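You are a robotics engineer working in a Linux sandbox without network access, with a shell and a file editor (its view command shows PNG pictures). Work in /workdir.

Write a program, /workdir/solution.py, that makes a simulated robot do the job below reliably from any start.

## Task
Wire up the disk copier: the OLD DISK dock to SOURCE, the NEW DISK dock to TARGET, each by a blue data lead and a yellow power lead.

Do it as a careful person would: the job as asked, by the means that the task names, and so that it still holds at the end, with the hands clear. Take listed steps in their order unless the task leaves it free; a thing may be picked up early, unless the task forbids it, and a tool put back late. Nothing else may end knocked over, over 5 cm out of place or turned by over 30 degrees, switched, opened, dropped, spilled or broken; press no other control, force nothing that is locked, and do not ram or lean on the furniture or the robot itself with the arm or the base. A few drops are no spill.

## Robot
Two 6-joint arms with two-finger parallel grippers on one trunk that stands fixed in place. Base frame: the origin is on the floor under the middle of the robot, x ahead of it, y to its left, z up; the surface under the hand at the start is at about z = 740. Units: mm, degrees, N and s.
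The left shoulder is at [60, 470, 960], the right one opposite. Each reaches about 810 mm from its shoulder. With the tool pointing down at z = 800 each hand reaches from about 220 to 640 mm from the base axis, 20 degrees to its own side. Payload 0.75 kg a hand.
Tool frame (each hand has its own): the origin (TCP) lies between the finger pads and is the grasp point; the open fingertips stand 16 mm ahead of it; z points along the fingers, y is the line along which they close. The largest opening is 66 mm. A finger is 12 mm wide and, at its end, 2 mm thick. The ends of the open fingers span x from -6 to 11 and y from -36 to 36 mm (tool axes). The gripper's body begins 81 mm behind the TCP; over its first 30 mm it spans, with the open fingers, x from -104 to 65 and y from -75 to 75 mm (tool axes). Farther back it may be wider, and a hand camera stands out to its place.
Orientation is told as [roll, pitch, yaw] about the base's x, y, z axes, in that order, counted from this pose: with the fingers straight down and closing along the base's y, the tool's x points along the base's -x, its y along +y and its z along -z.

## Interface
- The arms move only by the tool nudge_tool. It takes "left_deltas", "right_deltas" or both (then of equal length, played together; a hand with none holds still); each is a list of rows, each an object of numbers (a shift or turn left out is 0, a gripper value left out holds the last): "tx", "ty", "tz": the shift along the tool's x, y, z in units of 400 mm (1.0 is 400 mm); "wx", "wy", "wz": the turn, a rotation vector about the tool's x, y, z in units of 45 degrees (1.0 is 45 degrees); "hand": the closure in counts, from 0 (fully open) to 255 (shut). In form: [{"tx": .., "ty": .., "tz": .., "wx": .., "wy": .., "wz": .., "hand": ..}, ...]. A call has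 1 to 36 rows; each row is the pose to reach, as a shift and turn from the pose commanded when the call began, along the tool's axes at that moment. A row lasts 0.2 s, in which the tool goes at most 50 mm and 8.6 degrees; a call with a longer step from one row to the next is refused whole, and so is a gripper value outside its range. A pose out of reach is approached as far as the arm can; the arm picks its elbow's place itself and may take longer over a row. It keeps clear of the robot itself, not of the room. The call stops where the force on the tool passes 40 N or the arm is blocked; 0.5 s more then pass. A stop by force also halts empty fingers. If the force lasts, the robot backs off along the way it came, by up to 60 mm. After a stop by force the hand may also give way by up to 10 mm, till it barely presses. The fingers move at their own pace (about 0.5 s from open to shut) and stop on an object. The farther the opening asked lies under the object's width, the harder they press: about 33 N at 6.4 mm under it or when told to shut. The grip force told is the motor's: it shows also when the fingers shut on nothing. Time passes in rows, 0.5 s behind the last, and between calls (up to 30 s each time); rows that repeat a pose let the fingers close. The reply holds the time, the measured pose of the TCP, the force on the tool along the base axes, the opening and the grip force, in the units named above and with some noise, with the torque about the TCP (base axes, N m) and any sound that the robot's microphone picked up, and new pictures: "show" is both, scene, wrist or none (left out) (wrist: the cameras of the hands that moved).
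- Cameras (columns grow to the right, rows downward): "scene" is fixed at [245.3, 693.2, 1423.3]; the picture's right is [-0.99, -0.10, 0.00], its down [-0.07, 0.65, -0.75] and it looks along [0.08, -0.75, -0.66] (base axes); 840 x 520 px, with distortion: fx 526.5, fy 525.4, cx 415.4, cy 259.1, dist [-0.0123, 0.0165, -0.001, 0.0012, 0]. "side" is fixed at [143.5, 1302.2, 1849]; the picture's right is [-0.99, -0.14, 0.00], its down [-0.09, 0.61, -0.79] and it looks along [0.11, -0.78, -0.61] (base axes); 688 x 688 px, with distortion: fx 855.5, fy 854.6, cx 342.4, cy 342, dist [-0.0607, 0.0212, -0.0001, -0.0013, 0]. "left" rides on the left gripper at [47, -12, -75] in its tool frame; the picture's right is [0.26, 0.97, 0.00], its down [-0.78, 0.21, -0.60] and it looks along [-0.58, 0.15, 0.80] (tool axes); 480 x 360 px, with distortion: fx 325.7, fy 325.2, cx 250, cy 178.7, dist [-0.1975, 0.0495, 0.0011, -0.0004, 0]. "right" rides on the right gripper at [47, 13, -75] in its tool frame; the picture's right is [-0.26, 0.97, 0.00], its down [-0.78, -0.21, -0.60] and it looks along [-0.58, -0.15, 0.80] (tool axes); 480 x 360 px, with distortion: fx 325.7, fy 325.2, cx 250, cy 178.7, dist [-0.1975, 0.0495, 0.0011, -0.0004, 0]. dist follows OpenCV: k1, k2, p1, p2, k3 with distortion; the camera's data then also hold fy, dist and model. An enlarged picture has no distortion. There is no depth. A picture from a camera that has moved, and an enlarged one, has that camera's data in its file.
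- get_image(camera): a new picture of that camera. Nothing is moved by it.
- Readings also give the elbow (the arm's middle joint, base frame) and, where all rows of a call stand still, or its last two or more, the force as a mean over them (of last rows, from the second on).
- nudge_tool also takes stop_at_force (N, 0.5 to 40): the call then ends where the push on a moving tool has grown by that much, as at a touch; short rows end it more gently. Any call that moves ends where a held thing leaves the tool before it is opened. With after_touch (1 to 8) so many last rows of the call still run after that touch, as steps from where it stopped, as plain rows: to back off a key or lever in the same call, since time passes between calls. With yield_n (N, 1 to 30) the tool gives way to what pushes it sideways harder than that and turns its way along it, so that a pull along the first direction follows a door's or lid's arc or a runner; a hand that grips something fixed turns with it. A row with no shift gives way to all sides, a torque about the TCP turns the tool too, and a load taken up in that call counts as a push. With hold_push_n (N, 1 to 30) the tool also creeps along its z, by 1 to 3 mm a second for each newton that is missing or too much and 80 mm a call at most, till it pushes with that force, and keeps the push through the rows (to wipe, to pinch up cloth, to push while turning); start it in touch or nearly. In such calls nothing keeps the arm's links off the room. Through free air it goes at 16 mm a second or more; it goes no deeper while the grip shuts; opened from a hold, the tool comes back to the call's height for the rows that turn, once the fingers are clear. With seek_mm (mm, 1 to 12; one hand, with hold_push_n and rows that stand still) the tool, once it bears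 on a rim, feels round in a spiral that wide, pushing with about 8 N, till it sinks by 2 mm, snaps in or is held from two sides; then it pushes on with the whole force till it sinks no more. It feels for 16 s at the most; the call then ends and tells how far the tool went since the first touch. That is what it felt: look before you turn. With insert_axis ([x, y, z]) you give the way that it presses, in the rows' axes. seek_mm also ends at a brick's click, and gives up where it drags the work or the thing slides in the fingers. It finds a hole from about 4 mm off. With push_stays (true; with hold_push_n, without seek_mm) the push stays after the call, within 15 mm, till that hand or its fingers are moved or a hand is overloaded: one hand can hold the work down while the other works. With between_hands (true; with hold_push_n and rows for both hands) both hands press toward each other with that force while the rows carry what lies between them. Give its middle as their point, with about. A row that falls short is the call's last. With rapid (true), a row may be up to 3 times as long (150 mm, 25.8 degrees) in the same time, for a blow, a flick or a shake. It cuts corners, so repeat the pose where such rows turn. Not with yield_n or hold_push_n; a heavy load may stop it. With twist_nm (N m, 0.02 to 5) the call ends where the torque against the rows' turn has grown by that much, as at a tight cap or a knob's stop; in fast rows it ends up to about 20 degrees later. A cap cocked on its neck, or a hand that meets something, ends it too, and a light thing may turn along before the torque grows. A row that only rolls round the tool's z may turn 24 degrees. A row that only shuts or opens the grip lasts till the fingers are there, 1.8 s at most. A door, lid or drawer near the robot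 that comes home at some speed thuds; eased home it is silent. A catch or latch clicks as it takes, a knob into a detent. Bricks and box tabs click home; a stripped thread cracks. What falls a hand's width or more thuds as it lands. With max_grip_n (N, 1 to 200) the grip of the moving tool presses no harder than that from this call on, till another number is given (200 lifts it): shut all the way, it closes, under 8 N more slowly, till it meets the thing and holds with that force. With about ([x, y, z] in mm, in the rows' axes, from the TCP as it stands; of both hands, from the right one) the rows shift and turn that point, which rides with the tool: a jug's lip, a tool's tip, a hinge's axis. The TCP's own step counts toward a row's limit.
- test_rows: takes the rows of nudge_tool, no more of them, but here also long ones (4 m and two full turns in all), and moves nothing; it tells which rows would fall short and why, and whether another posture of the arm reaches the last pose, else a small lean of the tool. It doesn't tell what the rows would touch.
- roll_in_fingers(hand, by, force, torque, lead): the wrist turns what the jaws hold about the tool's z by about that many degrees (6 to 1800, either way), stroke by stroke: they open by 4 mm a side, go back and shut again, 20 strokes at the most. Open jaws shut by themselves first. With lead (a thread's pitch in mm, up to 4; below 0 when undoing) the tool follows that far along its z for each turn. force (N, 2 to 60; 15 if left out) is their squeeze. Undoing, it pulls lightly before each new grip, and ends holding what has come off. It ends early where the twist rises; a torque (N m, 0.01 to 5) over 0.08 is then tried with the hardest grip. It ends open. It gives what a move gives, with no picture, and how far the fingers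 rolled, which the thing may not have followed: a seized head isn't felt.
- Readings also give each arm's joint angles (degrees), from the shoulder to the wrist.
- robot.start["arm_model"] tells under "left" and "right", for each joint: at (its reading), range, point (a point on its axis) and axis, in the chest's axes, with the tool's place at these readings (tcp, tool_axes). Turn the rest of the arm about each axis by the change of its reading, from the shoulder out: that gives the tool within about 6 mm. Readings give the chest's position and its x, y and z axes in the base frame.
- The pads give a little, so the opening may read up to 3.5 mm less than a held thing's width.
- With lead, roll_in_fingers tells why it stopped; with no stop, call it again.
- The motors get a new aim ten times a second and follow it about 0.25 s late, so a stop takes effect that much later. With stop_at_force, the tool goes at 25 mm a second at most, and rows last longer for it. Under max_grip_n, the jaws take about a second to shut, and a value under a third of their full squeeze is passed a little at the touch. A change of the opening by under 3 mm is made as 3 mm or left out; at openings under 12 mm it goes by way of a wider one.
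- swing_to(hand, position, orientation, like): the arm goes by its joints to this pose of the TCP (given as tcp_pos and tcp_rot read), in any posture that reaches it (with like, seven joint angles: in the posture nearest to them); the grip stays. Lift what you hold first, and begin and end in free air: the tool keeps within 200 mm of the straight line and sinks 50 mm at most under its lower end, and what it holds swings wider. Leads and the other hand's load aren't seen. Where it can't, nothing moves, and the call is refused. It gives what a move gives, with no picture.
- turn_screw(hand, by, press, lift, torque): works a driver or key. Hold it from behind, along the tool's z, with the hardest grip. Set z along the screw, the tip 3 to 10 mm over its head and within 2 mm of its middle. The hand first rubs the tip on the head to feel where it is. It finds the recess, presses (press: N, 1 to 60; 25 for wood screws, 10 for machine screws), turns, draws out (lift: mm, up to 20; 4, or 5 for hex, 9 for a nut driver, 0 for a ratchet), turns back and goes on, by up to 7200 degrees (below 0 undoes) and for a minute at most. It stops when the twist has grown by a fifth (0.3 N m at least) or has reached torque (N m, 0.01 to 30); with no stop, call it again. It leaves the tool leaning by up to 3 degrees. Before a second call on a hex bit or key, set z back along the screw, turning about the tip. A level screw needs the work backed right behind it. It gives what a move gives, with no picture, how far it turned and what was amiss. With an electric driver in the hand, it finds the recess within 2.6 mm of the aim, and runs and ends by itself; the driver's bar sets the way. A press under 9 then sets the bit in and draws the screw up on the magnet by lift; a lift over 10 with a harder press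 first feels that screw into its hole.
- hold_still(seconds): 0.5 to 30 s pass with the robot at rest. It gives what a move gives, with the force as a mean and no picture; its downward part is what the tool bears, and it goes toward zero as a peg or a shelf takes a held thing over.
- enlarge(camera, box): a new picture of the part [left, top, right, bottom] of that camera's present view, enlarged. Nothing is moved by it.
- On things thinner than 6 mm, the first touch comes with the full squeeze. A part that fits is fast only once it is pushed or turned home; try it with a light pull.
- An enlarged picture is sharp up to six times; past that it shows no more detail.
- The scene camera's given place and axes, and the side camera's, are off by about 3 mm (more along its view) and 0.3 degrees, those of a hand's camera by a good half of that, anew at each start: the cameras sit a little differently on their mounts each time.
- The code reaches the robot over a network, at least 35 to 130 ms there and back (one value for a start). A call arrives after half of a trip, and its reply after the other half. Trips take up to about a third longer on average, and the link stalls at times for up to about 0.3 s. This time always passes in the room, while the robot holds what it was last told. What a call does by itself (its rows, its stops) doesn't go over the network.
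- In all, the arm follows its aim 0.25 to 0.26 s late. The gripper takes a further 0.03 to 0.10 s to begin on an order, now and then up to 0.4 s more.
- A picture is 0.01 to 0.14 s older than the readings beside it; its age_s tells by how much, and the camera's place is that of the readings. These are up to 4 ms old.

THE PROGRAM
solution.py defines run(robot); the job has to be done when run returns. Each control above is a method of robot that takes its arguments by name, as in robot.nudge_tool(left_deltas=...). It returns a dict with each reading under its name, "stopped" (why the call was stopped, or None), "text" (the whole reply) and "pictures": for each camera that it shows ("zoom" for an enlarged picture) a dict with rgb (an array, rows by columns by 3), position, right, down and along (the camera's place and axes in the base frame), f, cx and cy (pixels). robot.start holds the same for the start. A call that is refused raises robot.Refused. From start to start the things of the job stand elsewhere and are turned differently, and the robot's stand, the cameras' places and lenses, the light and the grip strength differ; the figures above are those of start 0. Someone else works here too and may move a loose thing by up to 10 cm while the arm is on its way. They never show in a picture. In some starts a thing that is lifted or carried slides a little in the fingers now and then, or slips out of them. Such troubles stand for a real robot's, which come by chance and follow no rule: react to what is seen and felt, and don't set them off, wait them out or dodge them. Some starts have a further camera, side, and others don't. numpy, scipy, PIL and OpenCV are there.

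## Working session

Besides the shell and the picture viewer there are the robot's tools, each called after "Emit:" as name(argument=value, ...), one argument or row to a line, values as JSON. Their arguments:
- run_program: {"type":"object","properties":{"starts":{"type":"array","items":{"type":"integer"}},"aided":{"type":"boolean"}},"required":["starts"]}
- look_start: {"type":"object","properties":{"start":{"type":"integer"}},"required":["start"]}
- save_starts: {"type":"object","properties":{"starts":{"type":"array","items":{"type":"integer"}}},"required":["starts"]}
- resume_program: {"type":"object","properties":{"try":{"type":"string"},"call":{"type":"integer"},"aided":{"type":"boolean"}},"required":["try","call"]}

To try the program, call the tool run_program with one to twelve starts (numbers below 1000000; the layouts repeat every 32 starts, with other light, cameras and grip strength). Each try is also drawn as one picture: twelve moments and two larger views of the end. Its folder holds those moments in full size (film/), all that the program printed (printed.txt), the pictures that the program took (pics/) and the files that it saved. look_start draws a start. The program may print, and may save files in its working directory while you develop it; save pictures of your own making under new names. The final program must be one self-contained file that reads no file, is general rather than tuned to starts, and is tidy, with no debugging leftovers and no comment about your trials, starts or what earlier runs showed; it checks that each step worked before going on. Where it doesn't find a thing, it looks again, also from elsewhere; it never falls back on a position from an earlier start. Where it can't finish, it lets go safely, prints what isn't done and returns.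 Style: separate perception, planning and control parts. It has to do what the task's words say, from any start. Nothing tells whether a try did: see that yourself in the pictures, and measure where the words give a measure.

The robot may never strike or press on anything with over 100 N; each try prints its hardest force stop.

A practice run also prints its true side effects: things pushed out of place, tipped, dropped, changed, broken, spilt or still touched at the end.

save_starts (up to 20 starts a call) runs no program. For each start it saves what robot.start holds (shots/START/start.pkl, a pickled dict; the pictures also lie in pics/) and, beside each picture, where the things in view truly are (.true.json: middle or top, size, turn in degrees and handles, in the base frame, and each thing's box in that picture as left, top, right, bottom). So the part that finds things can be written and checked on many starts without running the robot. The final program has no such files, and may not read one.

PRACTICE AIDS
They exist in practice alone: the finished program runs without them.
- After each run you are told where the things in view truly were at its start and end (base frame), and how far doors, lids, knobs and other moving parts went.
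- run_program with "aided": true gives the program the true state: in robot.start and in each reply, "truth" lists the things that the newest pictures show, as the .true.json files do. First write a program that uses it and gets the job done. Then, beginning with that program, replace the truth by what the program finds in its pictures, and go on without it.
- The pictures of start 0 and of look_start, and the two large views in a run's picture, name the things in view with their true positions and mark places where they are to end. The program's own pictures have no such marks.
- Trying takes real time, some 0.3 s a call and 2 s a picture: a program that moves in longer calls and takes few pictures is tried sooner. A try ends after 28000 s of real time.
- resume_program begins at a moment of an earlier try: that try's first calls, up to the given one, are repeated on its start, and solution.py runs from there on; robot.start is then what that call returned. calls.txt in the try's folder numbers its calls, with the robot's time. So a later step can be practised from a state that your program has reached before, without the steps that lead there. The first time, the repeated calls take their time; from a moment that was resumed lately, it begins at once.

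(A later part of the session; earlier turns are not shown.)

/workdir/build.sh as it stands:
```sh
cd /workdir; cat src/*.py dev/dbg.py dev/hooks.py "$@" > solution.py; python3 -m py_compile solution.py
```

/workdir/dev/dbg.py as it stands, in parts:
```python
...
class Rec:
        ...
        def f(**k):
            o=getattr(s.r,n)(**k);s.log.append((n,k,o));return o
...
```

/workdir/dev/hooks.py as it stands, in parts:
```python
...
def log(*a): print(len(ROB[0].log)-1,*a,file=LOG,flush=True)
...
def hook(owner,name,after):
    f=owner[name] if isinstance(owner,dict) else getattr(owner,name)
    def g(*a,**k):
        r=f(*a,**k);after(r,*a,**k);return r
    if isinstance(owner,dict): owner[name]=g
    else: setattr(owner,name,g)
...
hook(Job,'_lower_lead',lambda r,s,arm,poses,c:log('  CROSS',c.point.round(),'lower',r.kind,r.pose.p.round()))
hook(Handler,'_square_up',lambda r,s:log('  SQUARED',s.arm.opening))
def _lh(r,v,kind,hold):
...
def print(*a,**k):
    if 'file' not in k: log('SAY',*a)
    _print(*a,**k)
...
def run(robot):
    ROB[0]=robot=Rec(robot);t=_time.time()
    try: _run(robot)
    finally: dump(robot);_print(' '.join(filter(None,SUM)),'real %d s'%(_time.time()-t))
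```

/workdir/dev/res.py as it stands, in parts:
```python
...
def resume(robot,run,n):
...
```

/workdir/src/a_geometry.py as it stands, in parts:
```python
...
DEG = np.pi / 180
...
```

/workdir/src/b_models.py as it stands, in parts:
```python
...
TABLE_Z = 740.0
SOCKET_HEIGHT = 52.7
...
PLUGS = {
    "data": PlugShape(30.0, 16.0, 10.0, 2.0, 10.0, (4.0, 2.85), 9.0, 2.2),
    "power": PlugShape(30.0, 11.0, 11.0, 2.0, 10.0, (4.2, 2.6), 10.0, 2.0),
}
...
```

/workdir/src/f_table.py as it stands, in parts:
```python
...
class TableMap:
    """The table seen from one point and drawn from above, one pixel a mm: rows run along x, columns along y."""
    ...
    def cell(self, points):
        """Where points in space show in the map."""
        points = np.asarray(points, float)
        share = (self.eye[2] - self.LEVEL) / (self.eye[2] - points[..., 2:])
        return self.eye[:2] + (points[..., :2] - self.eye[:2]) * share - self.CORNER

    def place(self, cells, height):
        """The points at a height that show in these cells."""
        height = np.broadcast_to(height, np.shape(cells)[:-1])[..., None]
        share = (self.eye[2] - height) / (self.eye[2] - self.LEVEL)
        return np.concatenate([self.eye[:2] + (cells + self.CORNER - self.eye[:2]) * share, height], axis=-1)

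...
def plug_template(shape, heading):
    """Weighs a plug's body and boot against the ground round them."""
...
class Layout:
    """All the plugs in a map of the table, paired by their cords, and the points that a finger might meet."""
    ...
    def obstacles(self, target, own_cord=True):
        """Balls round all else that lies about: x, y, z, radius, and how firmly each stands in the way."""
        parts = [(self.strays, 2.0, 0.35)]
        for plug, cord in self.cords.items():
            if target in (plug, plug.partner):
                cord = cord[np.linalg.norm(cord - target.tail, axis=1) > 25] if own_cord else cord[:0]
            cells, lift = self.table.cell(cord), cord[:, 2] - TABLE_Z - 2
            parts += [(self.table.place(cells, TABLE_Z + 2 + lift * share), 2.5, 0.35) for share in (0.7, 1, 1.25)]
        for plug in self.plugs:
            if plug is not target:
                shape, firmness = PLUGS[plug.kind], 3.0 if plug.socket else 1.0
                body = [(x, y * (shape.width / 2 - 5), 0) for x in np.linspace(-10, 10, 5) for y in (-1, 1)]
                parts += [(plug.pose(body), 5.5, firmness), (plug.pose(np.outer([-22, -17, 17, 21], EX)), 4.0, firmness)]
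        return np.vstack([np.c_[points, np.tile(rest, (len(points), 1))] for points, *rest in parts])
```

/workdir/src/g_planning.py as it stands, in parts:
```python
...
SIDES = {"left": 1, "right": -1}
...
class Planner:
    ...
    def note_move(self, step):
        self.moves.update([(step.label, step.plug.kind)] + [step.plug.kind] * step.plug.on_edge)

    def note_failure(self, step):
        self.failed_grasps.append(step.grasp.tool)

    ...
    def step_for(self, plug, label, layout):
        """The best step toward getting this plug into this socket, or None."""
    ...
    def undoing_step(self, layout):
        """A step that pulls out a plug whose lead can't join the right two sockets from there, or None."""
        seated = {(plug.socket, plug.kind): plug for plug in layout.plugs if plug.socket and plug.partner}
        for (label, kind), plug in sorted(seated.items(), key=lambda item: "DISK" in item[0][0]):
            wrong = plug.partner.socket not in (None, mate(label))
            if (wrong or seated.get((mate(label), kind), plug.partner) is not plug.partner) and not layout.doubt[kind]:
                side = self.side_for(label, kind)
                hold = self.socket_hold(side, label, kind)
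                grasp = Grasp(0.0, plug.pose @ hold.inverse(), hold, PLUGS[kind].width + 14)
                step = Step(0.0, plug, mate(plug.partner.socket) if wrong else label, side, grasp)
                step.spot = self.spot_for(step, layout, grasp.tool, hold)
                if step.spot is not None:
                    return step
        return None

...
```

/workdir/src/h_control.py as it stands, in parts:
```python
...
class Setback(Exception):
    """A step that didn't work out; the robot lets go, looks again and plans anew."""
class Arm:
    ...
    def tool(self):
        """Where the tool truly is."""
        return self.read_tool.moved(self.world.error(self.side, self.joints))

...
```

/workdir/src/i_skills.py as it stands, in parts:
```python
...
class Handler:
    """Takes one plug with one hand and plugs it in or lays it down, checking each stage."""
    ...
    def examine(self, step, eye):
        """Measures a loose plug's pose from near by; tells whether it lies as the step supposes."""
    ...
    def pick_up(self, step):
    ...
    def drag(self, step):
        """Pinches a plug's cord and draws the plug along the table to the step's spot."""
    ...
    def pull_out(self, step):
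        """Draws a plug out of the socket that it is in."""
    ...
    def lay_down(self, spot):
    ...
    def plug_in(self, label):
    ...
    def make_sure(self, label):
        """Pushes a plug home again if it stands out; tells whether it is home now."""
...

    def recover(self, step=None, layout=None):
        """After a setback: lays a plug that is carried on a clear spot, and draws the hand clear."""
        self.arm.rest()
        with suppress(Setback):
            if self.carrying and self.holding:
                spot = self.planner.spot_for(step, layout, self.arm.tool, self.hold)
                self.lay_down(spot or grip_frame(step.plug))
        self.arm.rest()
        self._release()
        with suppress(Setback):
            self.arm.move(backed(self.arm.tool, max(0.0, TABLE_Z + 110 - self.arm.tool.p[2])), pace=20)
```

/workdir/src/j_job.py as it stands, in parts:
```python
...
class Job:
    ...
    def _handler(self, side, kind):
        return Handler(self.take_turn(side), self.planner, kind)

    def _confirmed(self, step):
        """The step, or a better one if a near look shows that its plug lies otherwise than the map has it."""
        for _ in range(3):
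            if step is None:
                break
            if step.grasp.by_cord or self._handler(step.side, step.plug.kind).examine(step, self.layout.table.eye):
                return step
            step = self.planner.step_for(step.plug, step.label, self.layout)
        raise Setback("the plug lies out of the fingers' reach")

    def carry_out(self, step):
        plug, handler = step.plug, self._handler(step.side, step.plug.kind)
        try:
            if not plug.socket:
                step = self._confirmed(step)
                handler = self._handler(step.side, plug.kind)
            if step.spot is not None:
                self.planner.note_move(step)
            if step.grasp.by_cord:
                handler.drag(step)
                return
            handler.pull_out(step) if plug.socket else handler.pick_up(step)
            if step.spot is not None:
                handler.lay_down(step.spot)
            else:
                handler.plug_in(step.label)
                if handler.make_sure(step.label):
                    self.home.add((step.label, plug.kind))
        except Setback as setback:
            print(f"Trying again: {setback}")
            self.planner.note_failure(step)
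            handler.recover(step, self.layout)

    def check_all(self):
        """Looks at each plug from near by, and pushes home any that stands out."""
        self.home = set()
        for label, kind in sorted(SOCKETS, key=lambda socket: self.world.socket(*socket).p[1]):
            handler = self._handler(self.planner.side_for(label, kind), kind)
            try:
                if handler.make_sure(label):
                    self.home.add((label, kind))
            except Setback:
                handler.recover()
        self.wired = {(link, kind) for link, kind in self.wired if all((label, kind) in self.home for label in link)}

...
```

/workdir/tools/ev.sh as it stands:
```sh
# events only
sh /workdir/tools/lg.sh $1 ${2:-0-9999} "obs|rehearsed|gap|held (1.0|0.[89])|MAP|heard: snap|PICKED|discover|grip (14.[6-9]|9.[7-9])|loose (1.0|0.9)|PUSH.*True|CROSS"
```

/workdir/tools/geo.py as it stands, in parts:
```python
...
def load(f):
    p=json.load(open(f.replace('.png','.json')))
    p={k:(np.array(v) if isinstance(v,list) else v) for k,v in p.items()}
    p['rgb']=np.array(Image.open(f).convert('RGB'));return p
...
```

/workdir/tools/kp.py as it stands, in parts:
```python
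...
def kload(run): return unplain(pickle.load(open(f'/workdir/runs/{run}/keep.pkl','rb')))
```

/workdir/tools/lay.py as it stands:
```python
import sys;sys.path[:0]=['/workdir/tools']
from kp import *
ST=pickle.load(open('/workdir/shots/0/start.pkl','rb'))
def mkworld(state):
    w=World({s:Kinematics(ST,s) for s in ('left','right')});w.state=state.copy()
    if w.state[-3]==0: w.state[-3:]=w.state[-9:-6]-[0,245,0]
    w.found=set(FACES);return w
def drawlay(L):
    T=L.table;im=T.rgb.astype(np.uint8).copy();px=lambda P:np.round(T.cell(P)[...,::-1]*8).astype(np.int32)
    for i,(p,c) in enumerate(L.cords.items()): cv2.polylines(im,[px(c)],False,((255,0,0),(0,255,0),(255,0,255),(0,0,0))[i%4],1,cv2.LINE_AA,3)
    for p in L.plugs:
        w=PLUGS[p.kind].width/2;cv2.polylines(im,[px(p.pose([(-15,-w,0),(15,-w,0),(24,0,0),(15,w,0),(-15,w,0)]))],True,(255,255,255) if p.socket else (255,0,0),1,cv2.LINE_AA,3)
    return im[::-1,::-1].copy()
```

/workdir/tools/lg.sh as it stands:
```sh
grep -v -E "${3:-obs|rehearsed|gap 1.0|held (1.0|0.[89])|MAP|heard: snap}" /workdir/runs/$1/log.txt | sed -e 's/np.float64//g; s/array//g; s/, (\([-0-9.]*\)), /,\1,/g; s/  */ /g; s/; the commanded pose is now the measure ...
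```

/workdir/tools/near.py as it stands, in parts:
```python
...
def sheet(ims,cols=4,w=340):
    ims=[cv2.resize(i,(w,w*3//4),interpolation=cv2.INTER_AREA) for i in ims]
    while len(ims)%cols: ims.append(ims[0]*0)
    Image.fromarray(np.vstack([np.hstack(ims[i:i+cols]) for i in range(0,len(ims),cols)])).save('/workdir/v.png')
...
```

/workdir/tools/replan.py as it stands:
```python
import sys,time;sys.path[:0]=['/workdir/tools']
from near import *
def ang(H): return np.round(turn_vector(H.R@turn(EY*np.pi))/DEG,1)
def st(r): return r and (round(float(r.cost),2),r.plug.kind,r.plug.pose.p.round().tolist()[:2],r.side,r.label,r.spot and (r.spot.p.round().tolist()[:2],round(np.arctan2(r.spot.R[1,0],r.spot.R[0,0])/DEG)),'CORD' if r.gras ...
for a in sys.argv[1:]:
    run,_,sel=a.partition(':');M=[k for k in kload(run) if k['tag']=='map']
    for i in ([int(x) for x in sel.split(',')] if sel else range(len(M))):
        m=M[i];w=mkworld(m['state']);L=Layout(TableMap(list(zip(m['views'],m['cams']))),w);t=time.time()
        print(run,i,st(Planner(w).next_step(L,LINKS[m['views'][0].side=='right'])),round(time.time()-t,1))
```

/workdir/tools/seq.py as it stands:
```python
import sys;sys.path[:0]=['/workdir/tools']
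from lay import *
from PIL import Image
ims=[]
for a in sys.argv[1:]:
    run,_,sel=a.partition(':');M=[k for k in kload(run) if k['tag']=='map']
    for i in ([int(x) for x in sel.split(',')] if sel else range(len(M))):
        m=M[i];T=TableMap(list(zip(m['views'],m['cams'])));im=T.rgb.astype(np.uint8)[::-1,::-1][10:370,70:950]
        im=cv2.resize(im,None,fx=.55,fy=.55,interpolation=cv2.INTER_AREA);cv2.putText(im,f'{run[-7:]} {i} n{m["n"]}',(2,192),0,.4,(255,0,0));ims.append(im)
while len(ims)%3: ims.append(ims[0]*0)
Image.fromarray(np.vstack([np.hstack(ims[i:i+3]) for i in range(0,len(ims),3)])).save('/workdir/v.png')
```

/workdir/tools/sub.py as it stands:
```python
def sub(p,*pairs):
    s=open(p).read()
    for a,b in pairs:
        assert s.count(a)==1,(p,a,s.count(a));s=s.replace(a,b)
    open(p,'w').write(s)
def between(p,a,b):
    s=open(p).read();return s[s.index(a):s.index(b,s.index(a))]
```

```bash
cd /workdir && python3 - <<'EOF'
import sys;sys.path.insert(0,'tools')
from sub import *
T='src/f_table.py'
sub(T,
('''            parts += [(self.table.place(cells, TABLE_Z + 2 + lift * share), 2.5, 0.35) for share in (0.7, 1, 1.25)]
''','''            near_socket = (lift / SOCKET_HEIGHT) ** 6
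            parts += [(self.table.place(cells, TABLE_Z + 2 + lift * share), 2.5, 0.35) for share in (0.7, 1.25)]
            parts.append((cord, 2.5, 0.35 + 1.5 * near_socket))
'''),
('''        return np.vstack([np.c_[points, np.tile(rest, (len(points), 1))] for points, *rest in parts])
''','''        return np.vstack([np.transpose(np.broadcast_arrays(*points.T, *rest)) for points, *rest in parts])
'''))
J='src/j_job.py'
sub(J,
(between(J,'    def _confirmed(','    def check_all('),
'''    def carry_out(self, step):
        plug, handler = step.plug, self._handler(step.side, step.plug.kind)
        try:
            for revisions in itertools.count():
                if plug.socket or step.grasp.by_cord or handler.examine(step, self.layout.table.eye):
                    break
                revised = self.planner.step_for(plug, step.label, self.layout)
                if revised is None or revisions == 2:
                    raise Setback("the plug lies out of the fingers' reach")
                step, handler = revised, self._handler(revised.side, plug.kind)
            self.planner.note_move(step)
            if handler.perform(step):
                self.home.add((step.label, plug.kind))
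        except Setback as setback:
            print(f"Trying again: {setback}")
            self.planner.note_failure(step)
            handler.recover(step, self.layout)

'''))
sub('src/g_planning.py',
('''        self.moves.update([(step.label, step.plug.kind)] + [step.plug.kind] * step.plug.on_edge)
''','''        if step.spot is not None:
            self.moves.update([(step.label, step.plug.kind)] + [step.plug.kind] * step.plug.on_edge)
'''))
sub('src/i_skills.py',
('''    def recover(self''','''    def perform(self, step):
        """Carries out a step; tells whether it has brought the plug home."""
        if step.grasp.by_cord:
            self.drag(step)
            return False
        if step.plug.socket:
            self.pull_out(step)
        else:
            self.pick_up(step)
        if step.spot is not None:
            self.lay_down(step.spot)
            return False
        self.plug_in(step.label)
        return self.make_sure(step.label)

    def recover(self'''))
sub('dev/hooks.py',
('''    ROB[0]=robot=Rec(robot);t=_time.time()
''','''    resumed='arm_model' not in robot.start or robot.start['clock']>1
    ROB[0]=robot=Rec(robot);t=_time.time()
    if resumed:
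        st=dict(pickle.load(open('/workdir/runs/'+open('/workdir/dev/resume.txt').read().strip()+'/calls.pkl','rb'))[0][2]);pics={}
        for s in SIDES:
            o=robot.r.hold_still(seconds=0.5)
            robot.r.swing_to(hand=s,position=o[s+'_tcp_pos'],orientation=o[s+'_tcp_rot'],like=o[s+'_joint angles'])
        o=robot.r.hold_still(seconds=0.7)
        for s in SIDES: pics[s]=robot.r.get_image(camera=s)['pictures'][s]
        st.update(o);st['pictures']=pics;robot.start=st;robot.log[0]=('start',{},st)
'''),
("hook(Handler,'_square_up'","""_sa=Handler._shut_at
def _sa2(s,tool,opening):
    g=s.arm.grip
    def grip(o,**k):
        log('  short',(tool.p-s.arm.tool.p)@tool.R);g(o,**k)
    s.arm.grip=grip
    try: _sa(s,tool,opening)
    finally: del s.arm.grip
Handler._shut_at=_sa2
hook(Handler,'_square_up'"""))
EOF
sed -i 's/"obs|rehearsed|gap|/"obs|rehearsed|short|gap|/' tools/ev.sh
echo 022_start36 > dev/resume.txt; sh build.sh; python3 tools/replan.py 022_start36:6 022_start47:3 021_start12:3; sed -n 277,280p runs/022_start36/calls.txt; sed -n 418,421p runs/022_start36/calls.txt; head -2 runs/022_start36/calls.txt
```

```text
022_start36 6 (1.5, 'power', [377.0, -96.0], 'right', 'TARGET', ([338.0, -74.0], -29), 'CORD', [-88.0, -26.0, 9.0], -0.0, 24.0, 0.34) 0.4
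022_start47 3 (2.71, 'power', [418.0, -240.0], 'right', 'TARGET', None, '', [0.0, 0.0, 14.0], 16.0, 29.0, 0.28) 0.8
021_start12 3 (2.3, 'power', [356.0, -124.0], 'right', 'TARGET', None, '', [3.0, 0.0, 14.0], 26.0, 29.0, 0.0) 0.4
277 351.8 s nudge_tool
278 354.0 s nudge_tool
279 354.1 s get_image
280 355.5 s nudge_tool
418 540.3 s nudge_tool
419 542.4 s nudge_tool
420 542.5 s get_image
421 543.8 s nudge_tool
1 2.0 s nudge_tool
2 3.5 s nudge_tool
```

Emit:
resume_program(
  try="022_start36",
  call=279,
)

```text
start 36: the program ran to its end; ended at 788 s after 316 calls; force stops 0; side effects: none; picture: runs/023_start36/film.png
truly, at the start (base frame, mm): blue data lead middle [342.0, -59.0, 743.0]; blue data plug middle [421.0, 33.0, 745.0], turned -70.0 degrees; blue data plug middle [461.0, -79.0, 745.0], turned -70.0 degrees; blue data lead middle [317.0, 91.0, 745.0]; blue data plug middle [433.0, 90.0, 745.0], turned -124.0 degrees; blue data plug middle [379.0, -18.0, 745.0], turned -120.0 degrees; yellow power lead middle [336.0, 160.0, 743.0]; yellow power plug middle [399.0, 263.0, 745.0], turned -61.0 degrees; yellow power plug middle [458.0, 158.0, 745.0], turned -61.0 degrees; yellow power lead middle [283.0, -175.0, 743.0]; yellow power plug middle [375.0, -96.0, 746.0], turned -79.0 degrees; yellow power plug middle [397.0, -214.0, 745.0], turned -79.0 degrees
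truly, at the end (base frame, mm): blue data lead middle [410.0, -159.0, 769.0]; blue data plug middle [494.0, -39.0, 792.0], turned -89.0 degrees; blue data plug middle [494.0, -280.0, 792.0], turned -90.0 degrees; blue data lead middle [407.0, 138.0, 774.0]; blue data plug middle [494.0, 259.0, 792.0], turned -88.0 degrees; blue data plug middle [494.0, 19.0, 792.0], turned -91.0 degrees; yellow power lead middle [396.0, 139.0, 767.0]; yellow power plug middle [495.0, 210.0, 793.0], turned -90.0 degrees; yellow power plug middle [495.0, 70.0, 792.0], turned -90.0 degrees; yellow power lead middle [400.0, -181.0, 768.0]; yellow power plug middle [494.0, -91.0, 792.0], turned -88.0 degrees; yellow power plug middle [494.0, -231.0, 792.0], turned -89.0 degrees; vented base cover middle [210.0, 525.0, 747.0], turned -90.0 degrees; blue screw stand middle [370.0, 560.0, 745.0], turned -90.0 degrees; electric cross screwdriver middle [429.0, 750.0, 899.0], turned -90.0 degrees; tool block middle [430.0, 750.0, 775.0], turned -90.0 degrees
truly, parts that move: way bar (green end pushed in: it drives in; red: o slides from -5 (shut) to 5 (open) mm: 5 at the start, 5 to 5 on the way, 5 at the end
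Trying again: another cord has come along with the plug
All four leads are plugged in.
pdrag dm ddrag pT dN dT dN real 430 s
```

Emit:
resume_program(
  try="022_start36",
  call=420,
)

```text
start 36: the program crashed; ended at 1673 s after 692 calls; force stops 0; side effects: none; picture: runs/024_start36/film.png
truly, at the start (base frame, mm): blue data lead middle [342.0, -59.0, 743.0]; blue data plug middle [421.0, 33.0, 745.0], turned -70.0 degrees; blue data plug middle [461.0, -79.0, 745.0], turned -70.0 degrees; blue data lead middle [317.0, 91.0, 745.0]; blue data plug middle [433.0, 90.0, 745.0], turned -124.0 degrees; blue data plug middle [379.0, -18.0, 745.0], turned -120.0 degrees; yellow power lead middle [336.0, 160.0, 743.0]; yellow power plug middle [399.0, 263.0, 745.0], turned -61.0 degrees; yellow power plug middle [458.0, 158.0, 745.0], turned -61.0 degrees; yellow power lead middle [283.0, -175.0, 743.0]; yellow power plug middle [375.0, -96.0, 746.0], turned -79.0 degrees; yellow power plug middle [397.0, -214.0, 745.0], turned -79.0 degrees
truly, at the end (base frame, mm): blue data lead middle [385.0, -152.0, 768.0]; blue data plug middle [491.0, -41.0, 791.0], turned -82.0 degrees; blue data plug middle [405.0, -237.0, 749.0], turned -33.0 degrees; blue data lead middle [407.0, 138.0, 773.0]; blue data plug middle [494.0, 259.0, 792.0], turned -88.0 degrees; blue data plug middle [494.0, 19.0, 792.0], turned -91.0 degrees; yellow power lead middle [396.0, 139.0, 767.0]; yellow power plug middle [495.0, 210.0, 793.0], turned -90.0 degrees; yellow power plug middle [495.0, 70.0, 792.0], turned -90.0 degrees; yellow power lead middle [395.0, -168.0, 765.0]; yellow power plug middle [494.0, -91.0, 791.0], turned -88.0 degrees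; yellow power plug middle [494.0, -230.0, 791.0], turned -90.0 degrees; vented base cover middle [210.0, 525.0, 747.0], turned -90.0 degrees; electric cross screwdriver middle [429.0, 750.0, 899.0], turned -90.0 degrees; way bar (green end pushed in: it drives in; red: o middle [424.0, 750.0, 848.0], slid to 5.0 (shut -5.0, open 5.0); electric cross screwdriver shaft middle [430.0, 750.0, 795.0], turned to 0.0 degrees (shut 0.0, open 360.0)
truly, parts that move: way bar (green end pushed in: it drives in; red: o slides from -5 (shut) to 5 (open) mm: 5 at the start, 5 to 5 on the way, 5 at the end; electric cross screwdriver shaft turns from 0 (shut) to 360 (open) degrees: 0 at the start, 0 to 0 on the way, 0 at the end
e fingers didn't shut on the cord
Trying again: the fingers didn't shut on the cord
Trying again: the fingers didn't shut on the cord
Trying again: the fingers didn't shut on the cord
Trying again: something is in the fingers' way
Trying again: something is in the fingers' way
Trying again: the fingers didn't shut on the cord
Trying again: the fingers didn't shut on the cord
Trying again: the fingers didn't shut on the cord
Trying again: the fingers didn't shut on the cord
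Trying again: the fingers didn't shut on the cord
dm real 1257 s
Traceback (most recent call last):
  File "solution.py", line 2293, in run
    try: _run(robot)
         ~~~~^^^^^^^
  File "solution.py", line 2182, in run
    job.work()
    ~~~~~~~~^^
  File "solution.py", line 2170, in work
    self.carry_out(step)
    ~~~~~~~~~~~~~~^^^^^^
  File "solution.py", line 2118, in carry_out
    if plug.socket or step.grasp.by_cord or handler.examine(step, self.layout.table.eye):
                                            ~~~~~~~~~~~~~~~^^^^^^^^^^^^^^^^^^^^^^^^^^^^^
  File "solution.py", line 1802, in examine
    pose = search_loose_plug(shots + [self._shot_of(plug.pose, 42)], plug, eye)
  File "solution.py", line 2217, in g
    r=f(*a,**k);after(r,*a,**k);return r
  File "solution.py", line 815, in search_loose_plug
    pose, share = best_fit(shots, plug.kind, guesses, [8, 8, 8], [10, 10, 10], (8, 6, 4, 2.5, 1.5, 1))
                  ~~~~~~~~^^^^^^^^^^^^^^^^^^^^^^^^^^^^^^^^^^^^^^^^^^^^^^^^^^^^^^^^^^^^^^^^^^^^^^^^^^^^
  File "solution.py", line 2217, in g
    r=f(*a,**k);after(r,*a,**k);return r
  File "solution.py", line 795, in best_fit
    pose, share = track_plug(shots, kind, guess, spread(guess, shifts, degrees), reaches, hidden)
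                  ~~~~~~~~~~^^^^^^^^^^^^^^^^^^^^^^^^^^^^^^^^^^^^^^^^^^^^^^^^^^^^^^^^^^^^^^^^^^^^^
  File "solution.py", line 777, in track_plug
    matches = [match_edges(view, kind, PLUGS[kind], to_camera @ pose, reach, hidden) for view, to_camera in shots]
               ~~~~~~~~~~~^^^^^^^^^^^^^^^^^^^^^^^^^^^^^^^^^^^^^^^^^^^^^^^^^^^^^^^^^^
  File "solution.py", line 740, in match_edges
    points, pixels, normals = plug_outline(view, shape, pose, 0.8 * scale)
    ^^^^^^^^^^^^^^^^^^^^^^^
ValueError: not enough values to unpack (expected 3, got 0)
```

```bash
cd /workdir; sh tools/lg.sh 023_start36 0-9999 "obs|rehearsed|gap|held (1.0|0.[89])|MAP|heard: snap|PICKED|discover|loose (1.0|0.9)|PUSH.*True|CROSS" | cut -c1-170; echo; sh tools/lg.sh 024_start36 0-330 "obs|rehearsed|gap|held (1.0|0.[89])|MAP|heard: snap|PICKED|discover|loose (1.0|0.9)|PUSH.*True|CROSS|STEP None" | cut -c1-170; python3 tools/seq.py 023_start36:0,1,2,3,4,5 024_start36:0,2,4,6,8,10,14,18,22
```

```text
48 STEP (2.0, 'power', ([375., -95., 746.]), 0, 'right', 'TARGET', (([335., -73., 746.]), -30), 'CORD', ([-72.2, -3. , 9.2]),-0.0,24.0, 0.34)
57 STEP (1.46, 'power', ([378., -97., 746.]), 0, 'right', 'TARGET', (([339., -74., 746.]), -29), 'CORD', ([-87.9, -26. , 9.2]),-0.0,24.0, 0.34)
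61 short [ 0.18 -0.01 1.42]
62 grip 1.9 32.6 [-2.2 -0.1 7.4]
65 DRAGGED (1.46, 'power', ([378., -97., 746.]), 0, 'right', 'TARGET', (([339., -74., 746.]), -29), 'CORD', ([-87.9, -26. , 9.2]),-0.0,24.0, 0.34)
74 STEP (2.28, 'data', ([463., -76., 745.]), 0, 'right', 'NEW DISK', (([ 426., -177., 745.]), 0), '', ([ 0.5, 0. , 14.7]),20.0,34.0, 0.0)
81 short [-0.32 -1.1 1.42]
82 grip 14.9 32.9 [-3.7 -4. 1.7]
97 STEP (2.83, 'data', ([422., 37., 745.]), 0, 'right', 'TARGET', (([391., -24., 745.]), 64), 'CORD', ([-56.1, 1.7, 9.7]),-0.0,24.4, 0.16)
101 short [ 0.4 -1.5 1.13]
102 grip 1.9 33.3 [-2.5 -4.9 4. ]
105 DRAGGED (2.83, 'data', ([422., 37., 745.]), 0, 'right', 'TARGET', (([391., -24., 745.]), 64), 'CORD', ([-56.1, 1.7, 9.7]),-0.0,24.4, 0.16)
114 STEP (0.18, 'power', ([ 312., -113., 746.]), 0, 'right', 'TARGET', None, '', ([ 2.7, 0. , 13.8]),26.0,29.0, 0.0)
121 short [ 0.3 -0.4 0.92]
122 grip 9.8 32.8 [-0.6 -1.6 2.3]
156 STEP (2.38, 'data', ([ 429., -176., 745.]), 0, 'right', 'NEW DISK', None, '', ([ 2.9, 0. , 14.2]),26.0,34.0, 0.88)
163 short [-1.09 0.04 1.38]
164 grip 14.9 33.5 [-6.6 -4.2 8.3]
166 SAY Trying again: another cord has come along with the plug
184 STEP (1.5, 'data', ([392., -28., 745.]), 0, 'right', 'TARGET', None, '', ([ 2.9, 0. , 14.2]),26.0,34.0, 0.0)
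192 short [0.75 0.2 1.9 ]
193 grip 14.9 33.1 [1.4 1.7 1.8]
229 STEP (1.44, 'data', ([ 421., -271., 745.]), 0, 'right', 'NEW DISK', None, '', ([ 2.9, 0. , 14.2]),26.0,34.0, 1.44)
236 short [-0.45 -0.16 0.9 ]
237 grip 14.9 33.5 [-0.5 -0.8 2.5]
309 SAY All four leads are plugged in.

48 STEP (2.48, 'data', ([492., -90., 745.]), 0, 'right', 'NEW DISK', (([ 444., -144., 745.]), 48), 'CORD', ([-80.2, 25.9, 33.1]),14.9,24.4, 0.61)
66 STEP (1.84, 'data', ([490., -92., 745.]), 0, 'right', 'NEW DISK', (([ 411., -140., 745.]), 28), 'CORD', ([-77.7, 101.8, 9.7]),-0.0,24.4, 0.6)
72 short [-0.19 -0.83 2.02]
73 grip 1.9 33.2 [1.1 0.6 5.7]
74 ! ["stopped in row 5 (right hand): the force on the tool changed by as much as was asked; the commanded pose now lies on the row's line, as far along as the tool got"]
74 SAY Trying again: stopped in row 5 (right hand): the force on the tool changed by as much as was asked; the commanded pose now lies on the row's line, as far along as 
87 STEP (2.07, 'data', ([411., -66., 745.]), 0, 'right', 'NEW DISK', (([ 331., -117., 745.]), 34), 'CORD', ([-51.4, -19.5, 9.7]),-0.0,24.4, 0.16)
94 short [1.5 0.16 1.95]
95 grip 1.2 33.0 [0.5 0.4 2.3]
96 ! ["stopped in row 3 (right hand): the force on the tool changed by as much as was asked; the commanded pose now lies on the row's line, as far along as the tool got"]
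96 SAY Trying again: stopped in row 3 (right hand): the force on the tool changed by as much as was asked; the commanded pose now lies on the row's line, as far along as 
109 STEP (3.01, 'data', ([425., -68., 745.]), 0, 'right', 'NEW DISK', (([ 328., -112., 745.]), 34), 'CORD', ([-51.5, 118.9, 9.7]),-0.0,24.4, 0.6)
115 short [ 0.3 -0.57 1.93]
116 grip 0.0 26.0 [2.5 0.9 3.3]
116 SAY Trying again: the fingers didn't shut on the cord
155 UNDO None
163 UNDO None
172 UNDO None
180 UNDO None
189 UNDO None
197 STEP (3.24, 'data', ([422., -69., 745.]), 0, 'right', 'NEW DISK', (([ 322., -103., 745.]), 24), 'CORD', ([-28.6, -26.7, 9.7]),-0.0,24.4, 0.08)
202 SAY Trying again: something is in the fingers' way
232 STEP (4.33, 'data', ([426., -72., 745.]), 0, 'right', 'NEW DISK', (([ 324., -101., 745.]), 20), 'CORD', ([-111.1, -26.6, 9.7]),-0.0,24.4, 0.6)
241 STEP (4.33, 'data', ([427., -70., 745.]), 0, 'right', 'NEW DISK', (([ 334., -114., 745.]), 31), 'CORD', ([28.5, 41.6, 4. ]),8.5,24.4, 0.84)
247 short [-0.17 -0.35 5.31]
248 grip 3.1 33.4 [4.2 4.7 5.4]
249 ! ["stopped in row 3 (right hand): the force on the tool changed by as much as was asked; the commanded pose now lies on the row's line, as far along as the tool got"
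249 SAY Trying again: stopped in row 3 (right hand): the force on the tool changed by as much as was asked; the commanded pose now lies on the row's line, as far along as
271 STEP (2.19, 'data', ([417., -87., 745.]), 0, 'right', 'NEW DISK', None, '', ([ 2.9, 0. , 14.2]),26.0,28.0, 2.19)
288 STEP (2.64, 'data', ([421., -86., 745.]), 0, 'right', 'NEW DISK', None, '', ([ 2.9, 0. , 14.2]),26.0,23.0, 2.64)
292 loose 0.87 [-2.27 0.59 -0.06] [ 2.73 -0.4 -1. ]
296 short [-1.9 -1.23 5.16]
297 grip 5.3 32.9 [2.8 3.1 2.8]
297 SAY Trying again: the fingers didn't shut on the plug
327 STEP (2.74, 'data', ([421., -92., 745.]), 0, 'right', 'NEW DISK', None, '', ([ 2.9, 0. , 14.2]),26.0,23.0, 2.55)
```

View /workdir/v.png

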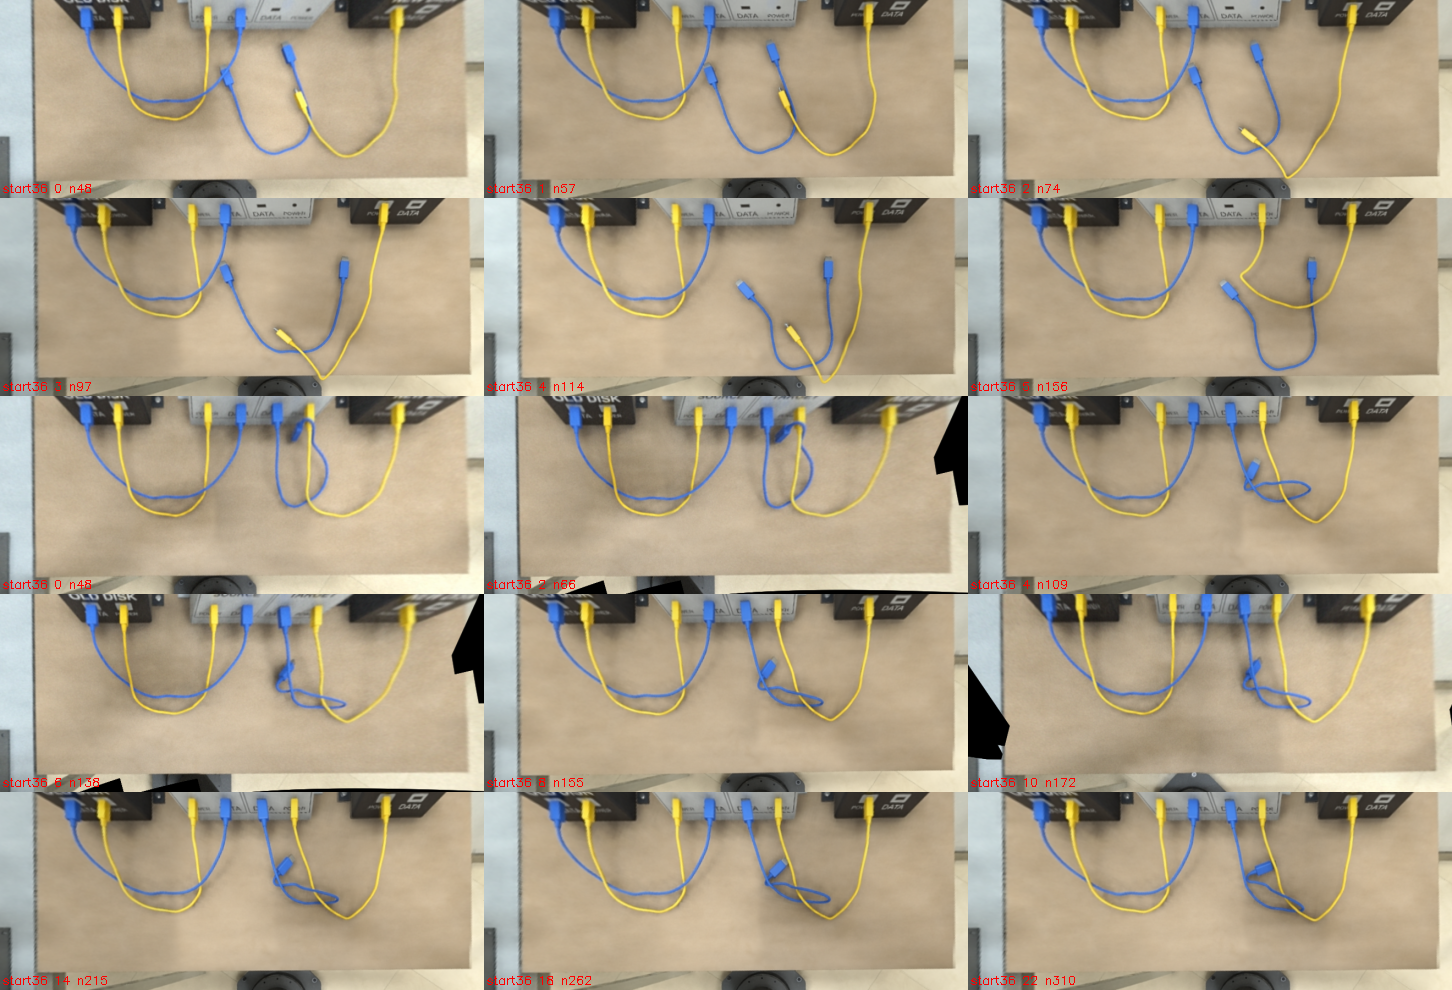

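```bash
cd /workdir && sh tools/lg.sh 024_start36 330-999 "obs|rehearsed|gap|held (1.0|0.[89])|MAP|heard: snap|discover|PUSH.*True|CROSS|STEP None|UNDO None|short|SAY Trying again: the fingers didn't shut on the cord" | sed -e "s/'right', 'NEW DISK'//; s/'data', //" | cut -c1-130; grep MAP runs/023_start36/log.txt | sed 's/np.float64//g' | cut -c1-220 | sed -n 3,5p;  python3 tools/seq.py 024_start36:24,27,30,33,36,39,42,44,-1; python3 - <<'EOF'
from PIL import Image
import glob
a=Image.open('/workdir/v.png');f=sorted(glob.glob('/workdir/runs/024_start36/film/*'));print(f[-3:])
EOF
```

```text
336 STEP (3.49, ([421., -90., 745.]), 0, , None, '', ([-5.1, 0. , 16.9]),21.0,23.0, 3.05)
340 loose 0.5 None None
344 SEARCH 0.83 [-1.8 2.07 7.46] [56.56 5.48 -2.54]
349 loose 1.0 [ 2.3 -0.15 -2.85] [-2.26 -2.91 3.18]
353 grip 17.3 32.6 [-1.6 -3.7 1.3]
354 PICKED (4.06, ([422., -88., 750.]), 54, , (([ 426., -277., 745.]), 0), '', ([ 1.4, -0. , 15.2]),-0.0,28.0, 0.79)
368 STEP (1.21, ([ 418., -269., 745.]), 0, , None, '', ([ 2.9, 0. , 14.2]),26.0,34.0, 1.21)
372 loose 0.27 None None
376 SEARCH 0.92 [-4.7 5.33 6.46] [68.33 4.13 -5.39]
383 grip 0.0 30.9 [ 0.3 -0.1 0.3]
396 STEP (1.35, ([ 419., -267., 745.]), 0, , None, '', ([ 2.9, 0. , 14.2]),26.0,28.0, 1.35)
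400 loose 0.19 None None
404 SEARCH 0.9 [-5.15 4.75 5.89] [72.08 5.42 -1.58]
411 grip 0.0 29.4 [-0.2 0.1 -0.1]
424 STEP (1.34, ([ 419., -268., 745.]), 0, , None, '', ([ 2.9, 0. , 14.2]),26.0,28.0, 1.34)
428 loose 0.39 None None
432 SEARCH 0.88 [-4.84 6.16 5.41] [74.76 6.26 -0.37]
439 grip 0.0 27.3 [2.8 1.7 0.5]
452 STEP (1.34, ([ 415., -263., 745.]), 0, , None, '', ([ 2.9, 0. , 14.2]),26.0,28.0, 1.34)
456 loose 0.2 None None
460 SEARCH 0.9 [-4.33 6.17 5.78] [77.3 6.85 -0.23]
467 grip 0.0 27.9 [2.6 1.7 4. ]
480 STEP (1.29, ([ 416., -264., 745.]), 0, , None, '', ([ 2.9, 0. , 14.2]),26.0,28.0, 1.29)
484 loose 0.39 None None
488 SEARCH 0.91 [-4.26 6.16 5.48] [79.32 7.95 2.24]
494 SAY Trying again: something is in the fingers' way
507 STEP (1.34, ([ 415., -266., 745.]), 0, , None, '', ([ 2.9, 0. , 14.2]),26.0,28.0, 1.34)
511 loose 0.47 None None
515 SEARCH 0.85 [-4.27 7.3 5.68] [80.62 6.39 0.61]
522 SAY Trying again: something is in the fingers' way
535 STEP (1.34, ([ 415., -265., 745.]), 0, , None, '', ([ 2.9, 0. , 14.2]),26.0,28.0, 1.34)
539 loose 0.3 None None
543 SEARCH 0.83 [-4.33 6.41 4.97] [81.62 5.92 1.05]
551 grip 0.0 28.9 [3.4 2.5 1.3]
564 STEP (1.27, ([ 414., -263., 745.]), 0, , None, '', ([ 2.9, 0. , 14.2]),26.0,28.0, 1.27)
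568 loose 0.43 None None
572 SEARCH 0.9 [-4.64 6.34 5.14] [82.93 5.21 -0.6 ]
579 grip 0.0 28.2 [3.8 2.2 2. ]
592 STEP (1.48, ([ 411., -255., 745.]), 0, , None, '', ([ 2.9, 0. , 14.2]),26.0,23.0, 1.48)
596 loose 0.22 None None
600 SEARCH 0.77 [-3.14 5.9 4.7 ] [85.68 9.24 1.74]
608 grip 0.0 27.3 [2.2 1. 1.2]
621 STEP (2.71, ([ 413., -242., 745.]), 0, , None, '', ([ 2.9, 0. , 14.2]),26.0,23.0, 2.71)
625 loose 0.3 None None
629 SEARCH 0.78 [-4.54 4.17 4.38] [90.06 3.65 -1.97]
636 grip 0.0 28.9 [1.3 1.1 3.6]
649 STEP (2.76, ([ 413., -243., 745.]), 0, , None, '', ([ 2.9, 0. , 14.2]),26.0,23.0, 2.76)
653 loose 0.27 None None
657 SEARCH 0.76 [-3.55 4.71 3.88] [90.14 4.65 -0.25]
664 grip 0.0 27.9 [0.9 0.3 0.3]
677 STEP (3.21, ([ 412., -238., 745.]), 0, , None, '', ([ 2.9, 0. , 14.2]),26.0,23.0, 3.21)
681 loose 0.27 None None
74 MAP right {'data': ([34, 213, 214], [(20, 408), (14, 352)]), 'power': ([117, 300, 9302], [(17, 404)])} 440 [('d', 463, -76, 20, 1.29), ('d', 420, 35, 20, 1.27)]
97 MAP right {'data': ([38, 211, 213], [(20, 408), (11, 352)]), 'power': ([118, 300, 9233], [(18, 404)])} 420 [('d', 428, -175, -5, 1.3), ('d', 421, 36, 20, 1.27)]
114 MAP right {'data': ([42, 219, 222], [(20, 408), (16, 352)]), 'power': ([42, 162, 225], [(17, 408), (25, 376)])} 71 [('d', 428, -175, 0, 1.3), ('d', 390, -27, 40, 1.3), ('p', 311, -112, 35, 1.03)]
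['/workdir/runs/024_start36/film/09_1347s.png', '/workdir/runs/024_start36/film/10_1498s.png', '/workdir/runs/024_start36/film/11_1673s.png']Traceback (most recent call last):
  File "/workdir/tools/seq.py", line 8, in <module>
    m=M[i];T=TableMap(list(zip(m['views'],m['cams'])));im=T.rgb.astype(np.uint8)[::-1,::-1][10:370,70:950]
      ~^^^
IndexError: list index out of range
```

View /workdir/v.png

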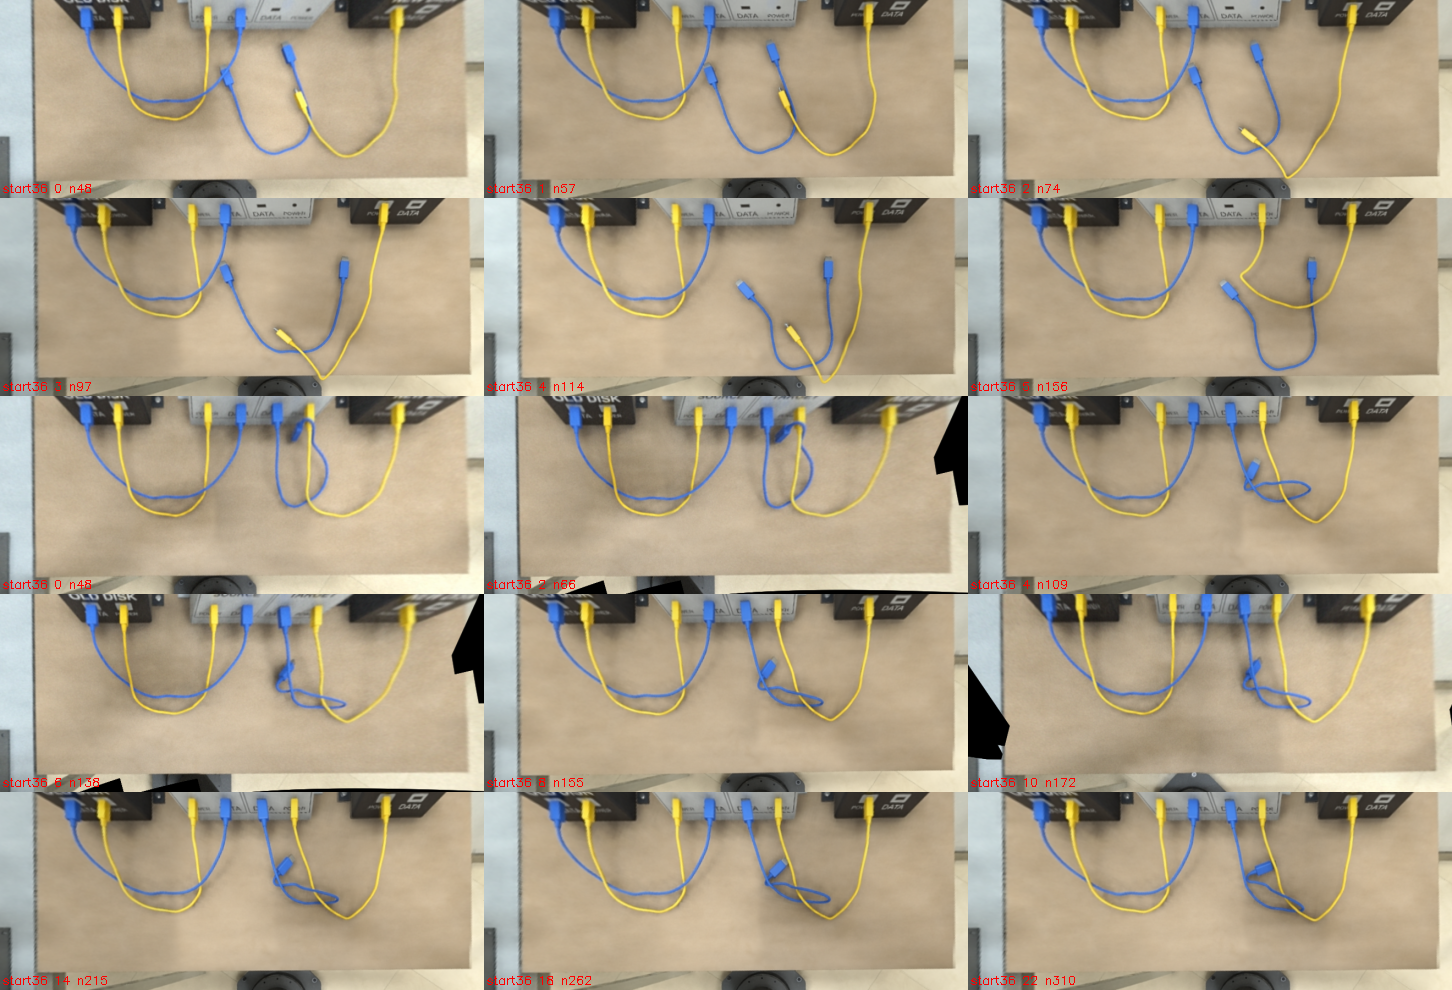

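```bash
cd /workdir && cat tools/allmaps.py; cat > /tmp/a.py <<'EOF'
import sys;sys.path[:0]=['/workdir/tools']
from near import *
ims=[]
for run,i,c in (('023_start36',2,(312,-113)),('023_start36',4,(312,-113)),('024_start36',26,(400,-220)),('024_start36',-1,(400,-220))):
    m=[k for k in kload(run) if k['tag']=='map'][i];w=mkworld(m['state']);T=TableMap(list(zip(m['views'],m['cams'])));L=Layout(T,w)
    r,cc=T.cell([*c,744]).astype(int);h=45 if run[2]=='3' else 120
    im=drawlay(L)[::-1,::-1] if run[2]=='4' else T.rgb.astype(np.uint8)
    ims.append(np.ascontiguousarray(im[r-h:r+h,cc-h*4//3:cc+h*4//3][::-1,::-1]))
    if run[2]=='3':
        own=L.tints['power'];cov=np.clip((L.tints['data']-0.06)/0.16,0,1);solid=np.minimum(np.clip((own-0.12)/0.22,0,1)+0.55*cov,1)
        ims.append(np.ascontiguousarray(np.dstack([np.uint8(solid*255)]*3)[r-h:r+h,cc-h*4//3:cc+h*4//3][::-1,::-1]))
        print(max(cv2.filter2D(solid,-1,plug_template(PLUGS['power'],a*DEG))[r-15:r+15,cc-15:cc+15].max() for a in range(0,360,5)))
K=[k for k in kload('024_start36') if k['tag']=='search'];ims+=[v.rgb for v in K[2]['views']]
sheet(ims)
EOF
python3 /tmp/a.py
```

```text
import sys;sys.path[:0]=['/workdir/tools']
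from lay import *
for run in sys.argv[1:]:
    L=None;o=[]
    for m in [k for k in kload(run) if k['tag']=='map']:
        w=mkworld(m['state']);L=Layout(TableMap(list(zip(m['views'],m['cams']))),w,L)
        f=lambda k:'%s/%d'%('+'.join(str(c) for c,_ in L.choices[k][1]),(L.choices[k][0]+[999])[1]-L.choices[k][0][0])
        o.append('%s%d:%s,%s,%d,%.2f'%(m['views'][0].side[0],len(L.plugs),f('data'),f('power'),len(L.strays),min(p.score for p in L.plugs)))
    print(run,' '.join(o))
0.45144552
1.0250354
```

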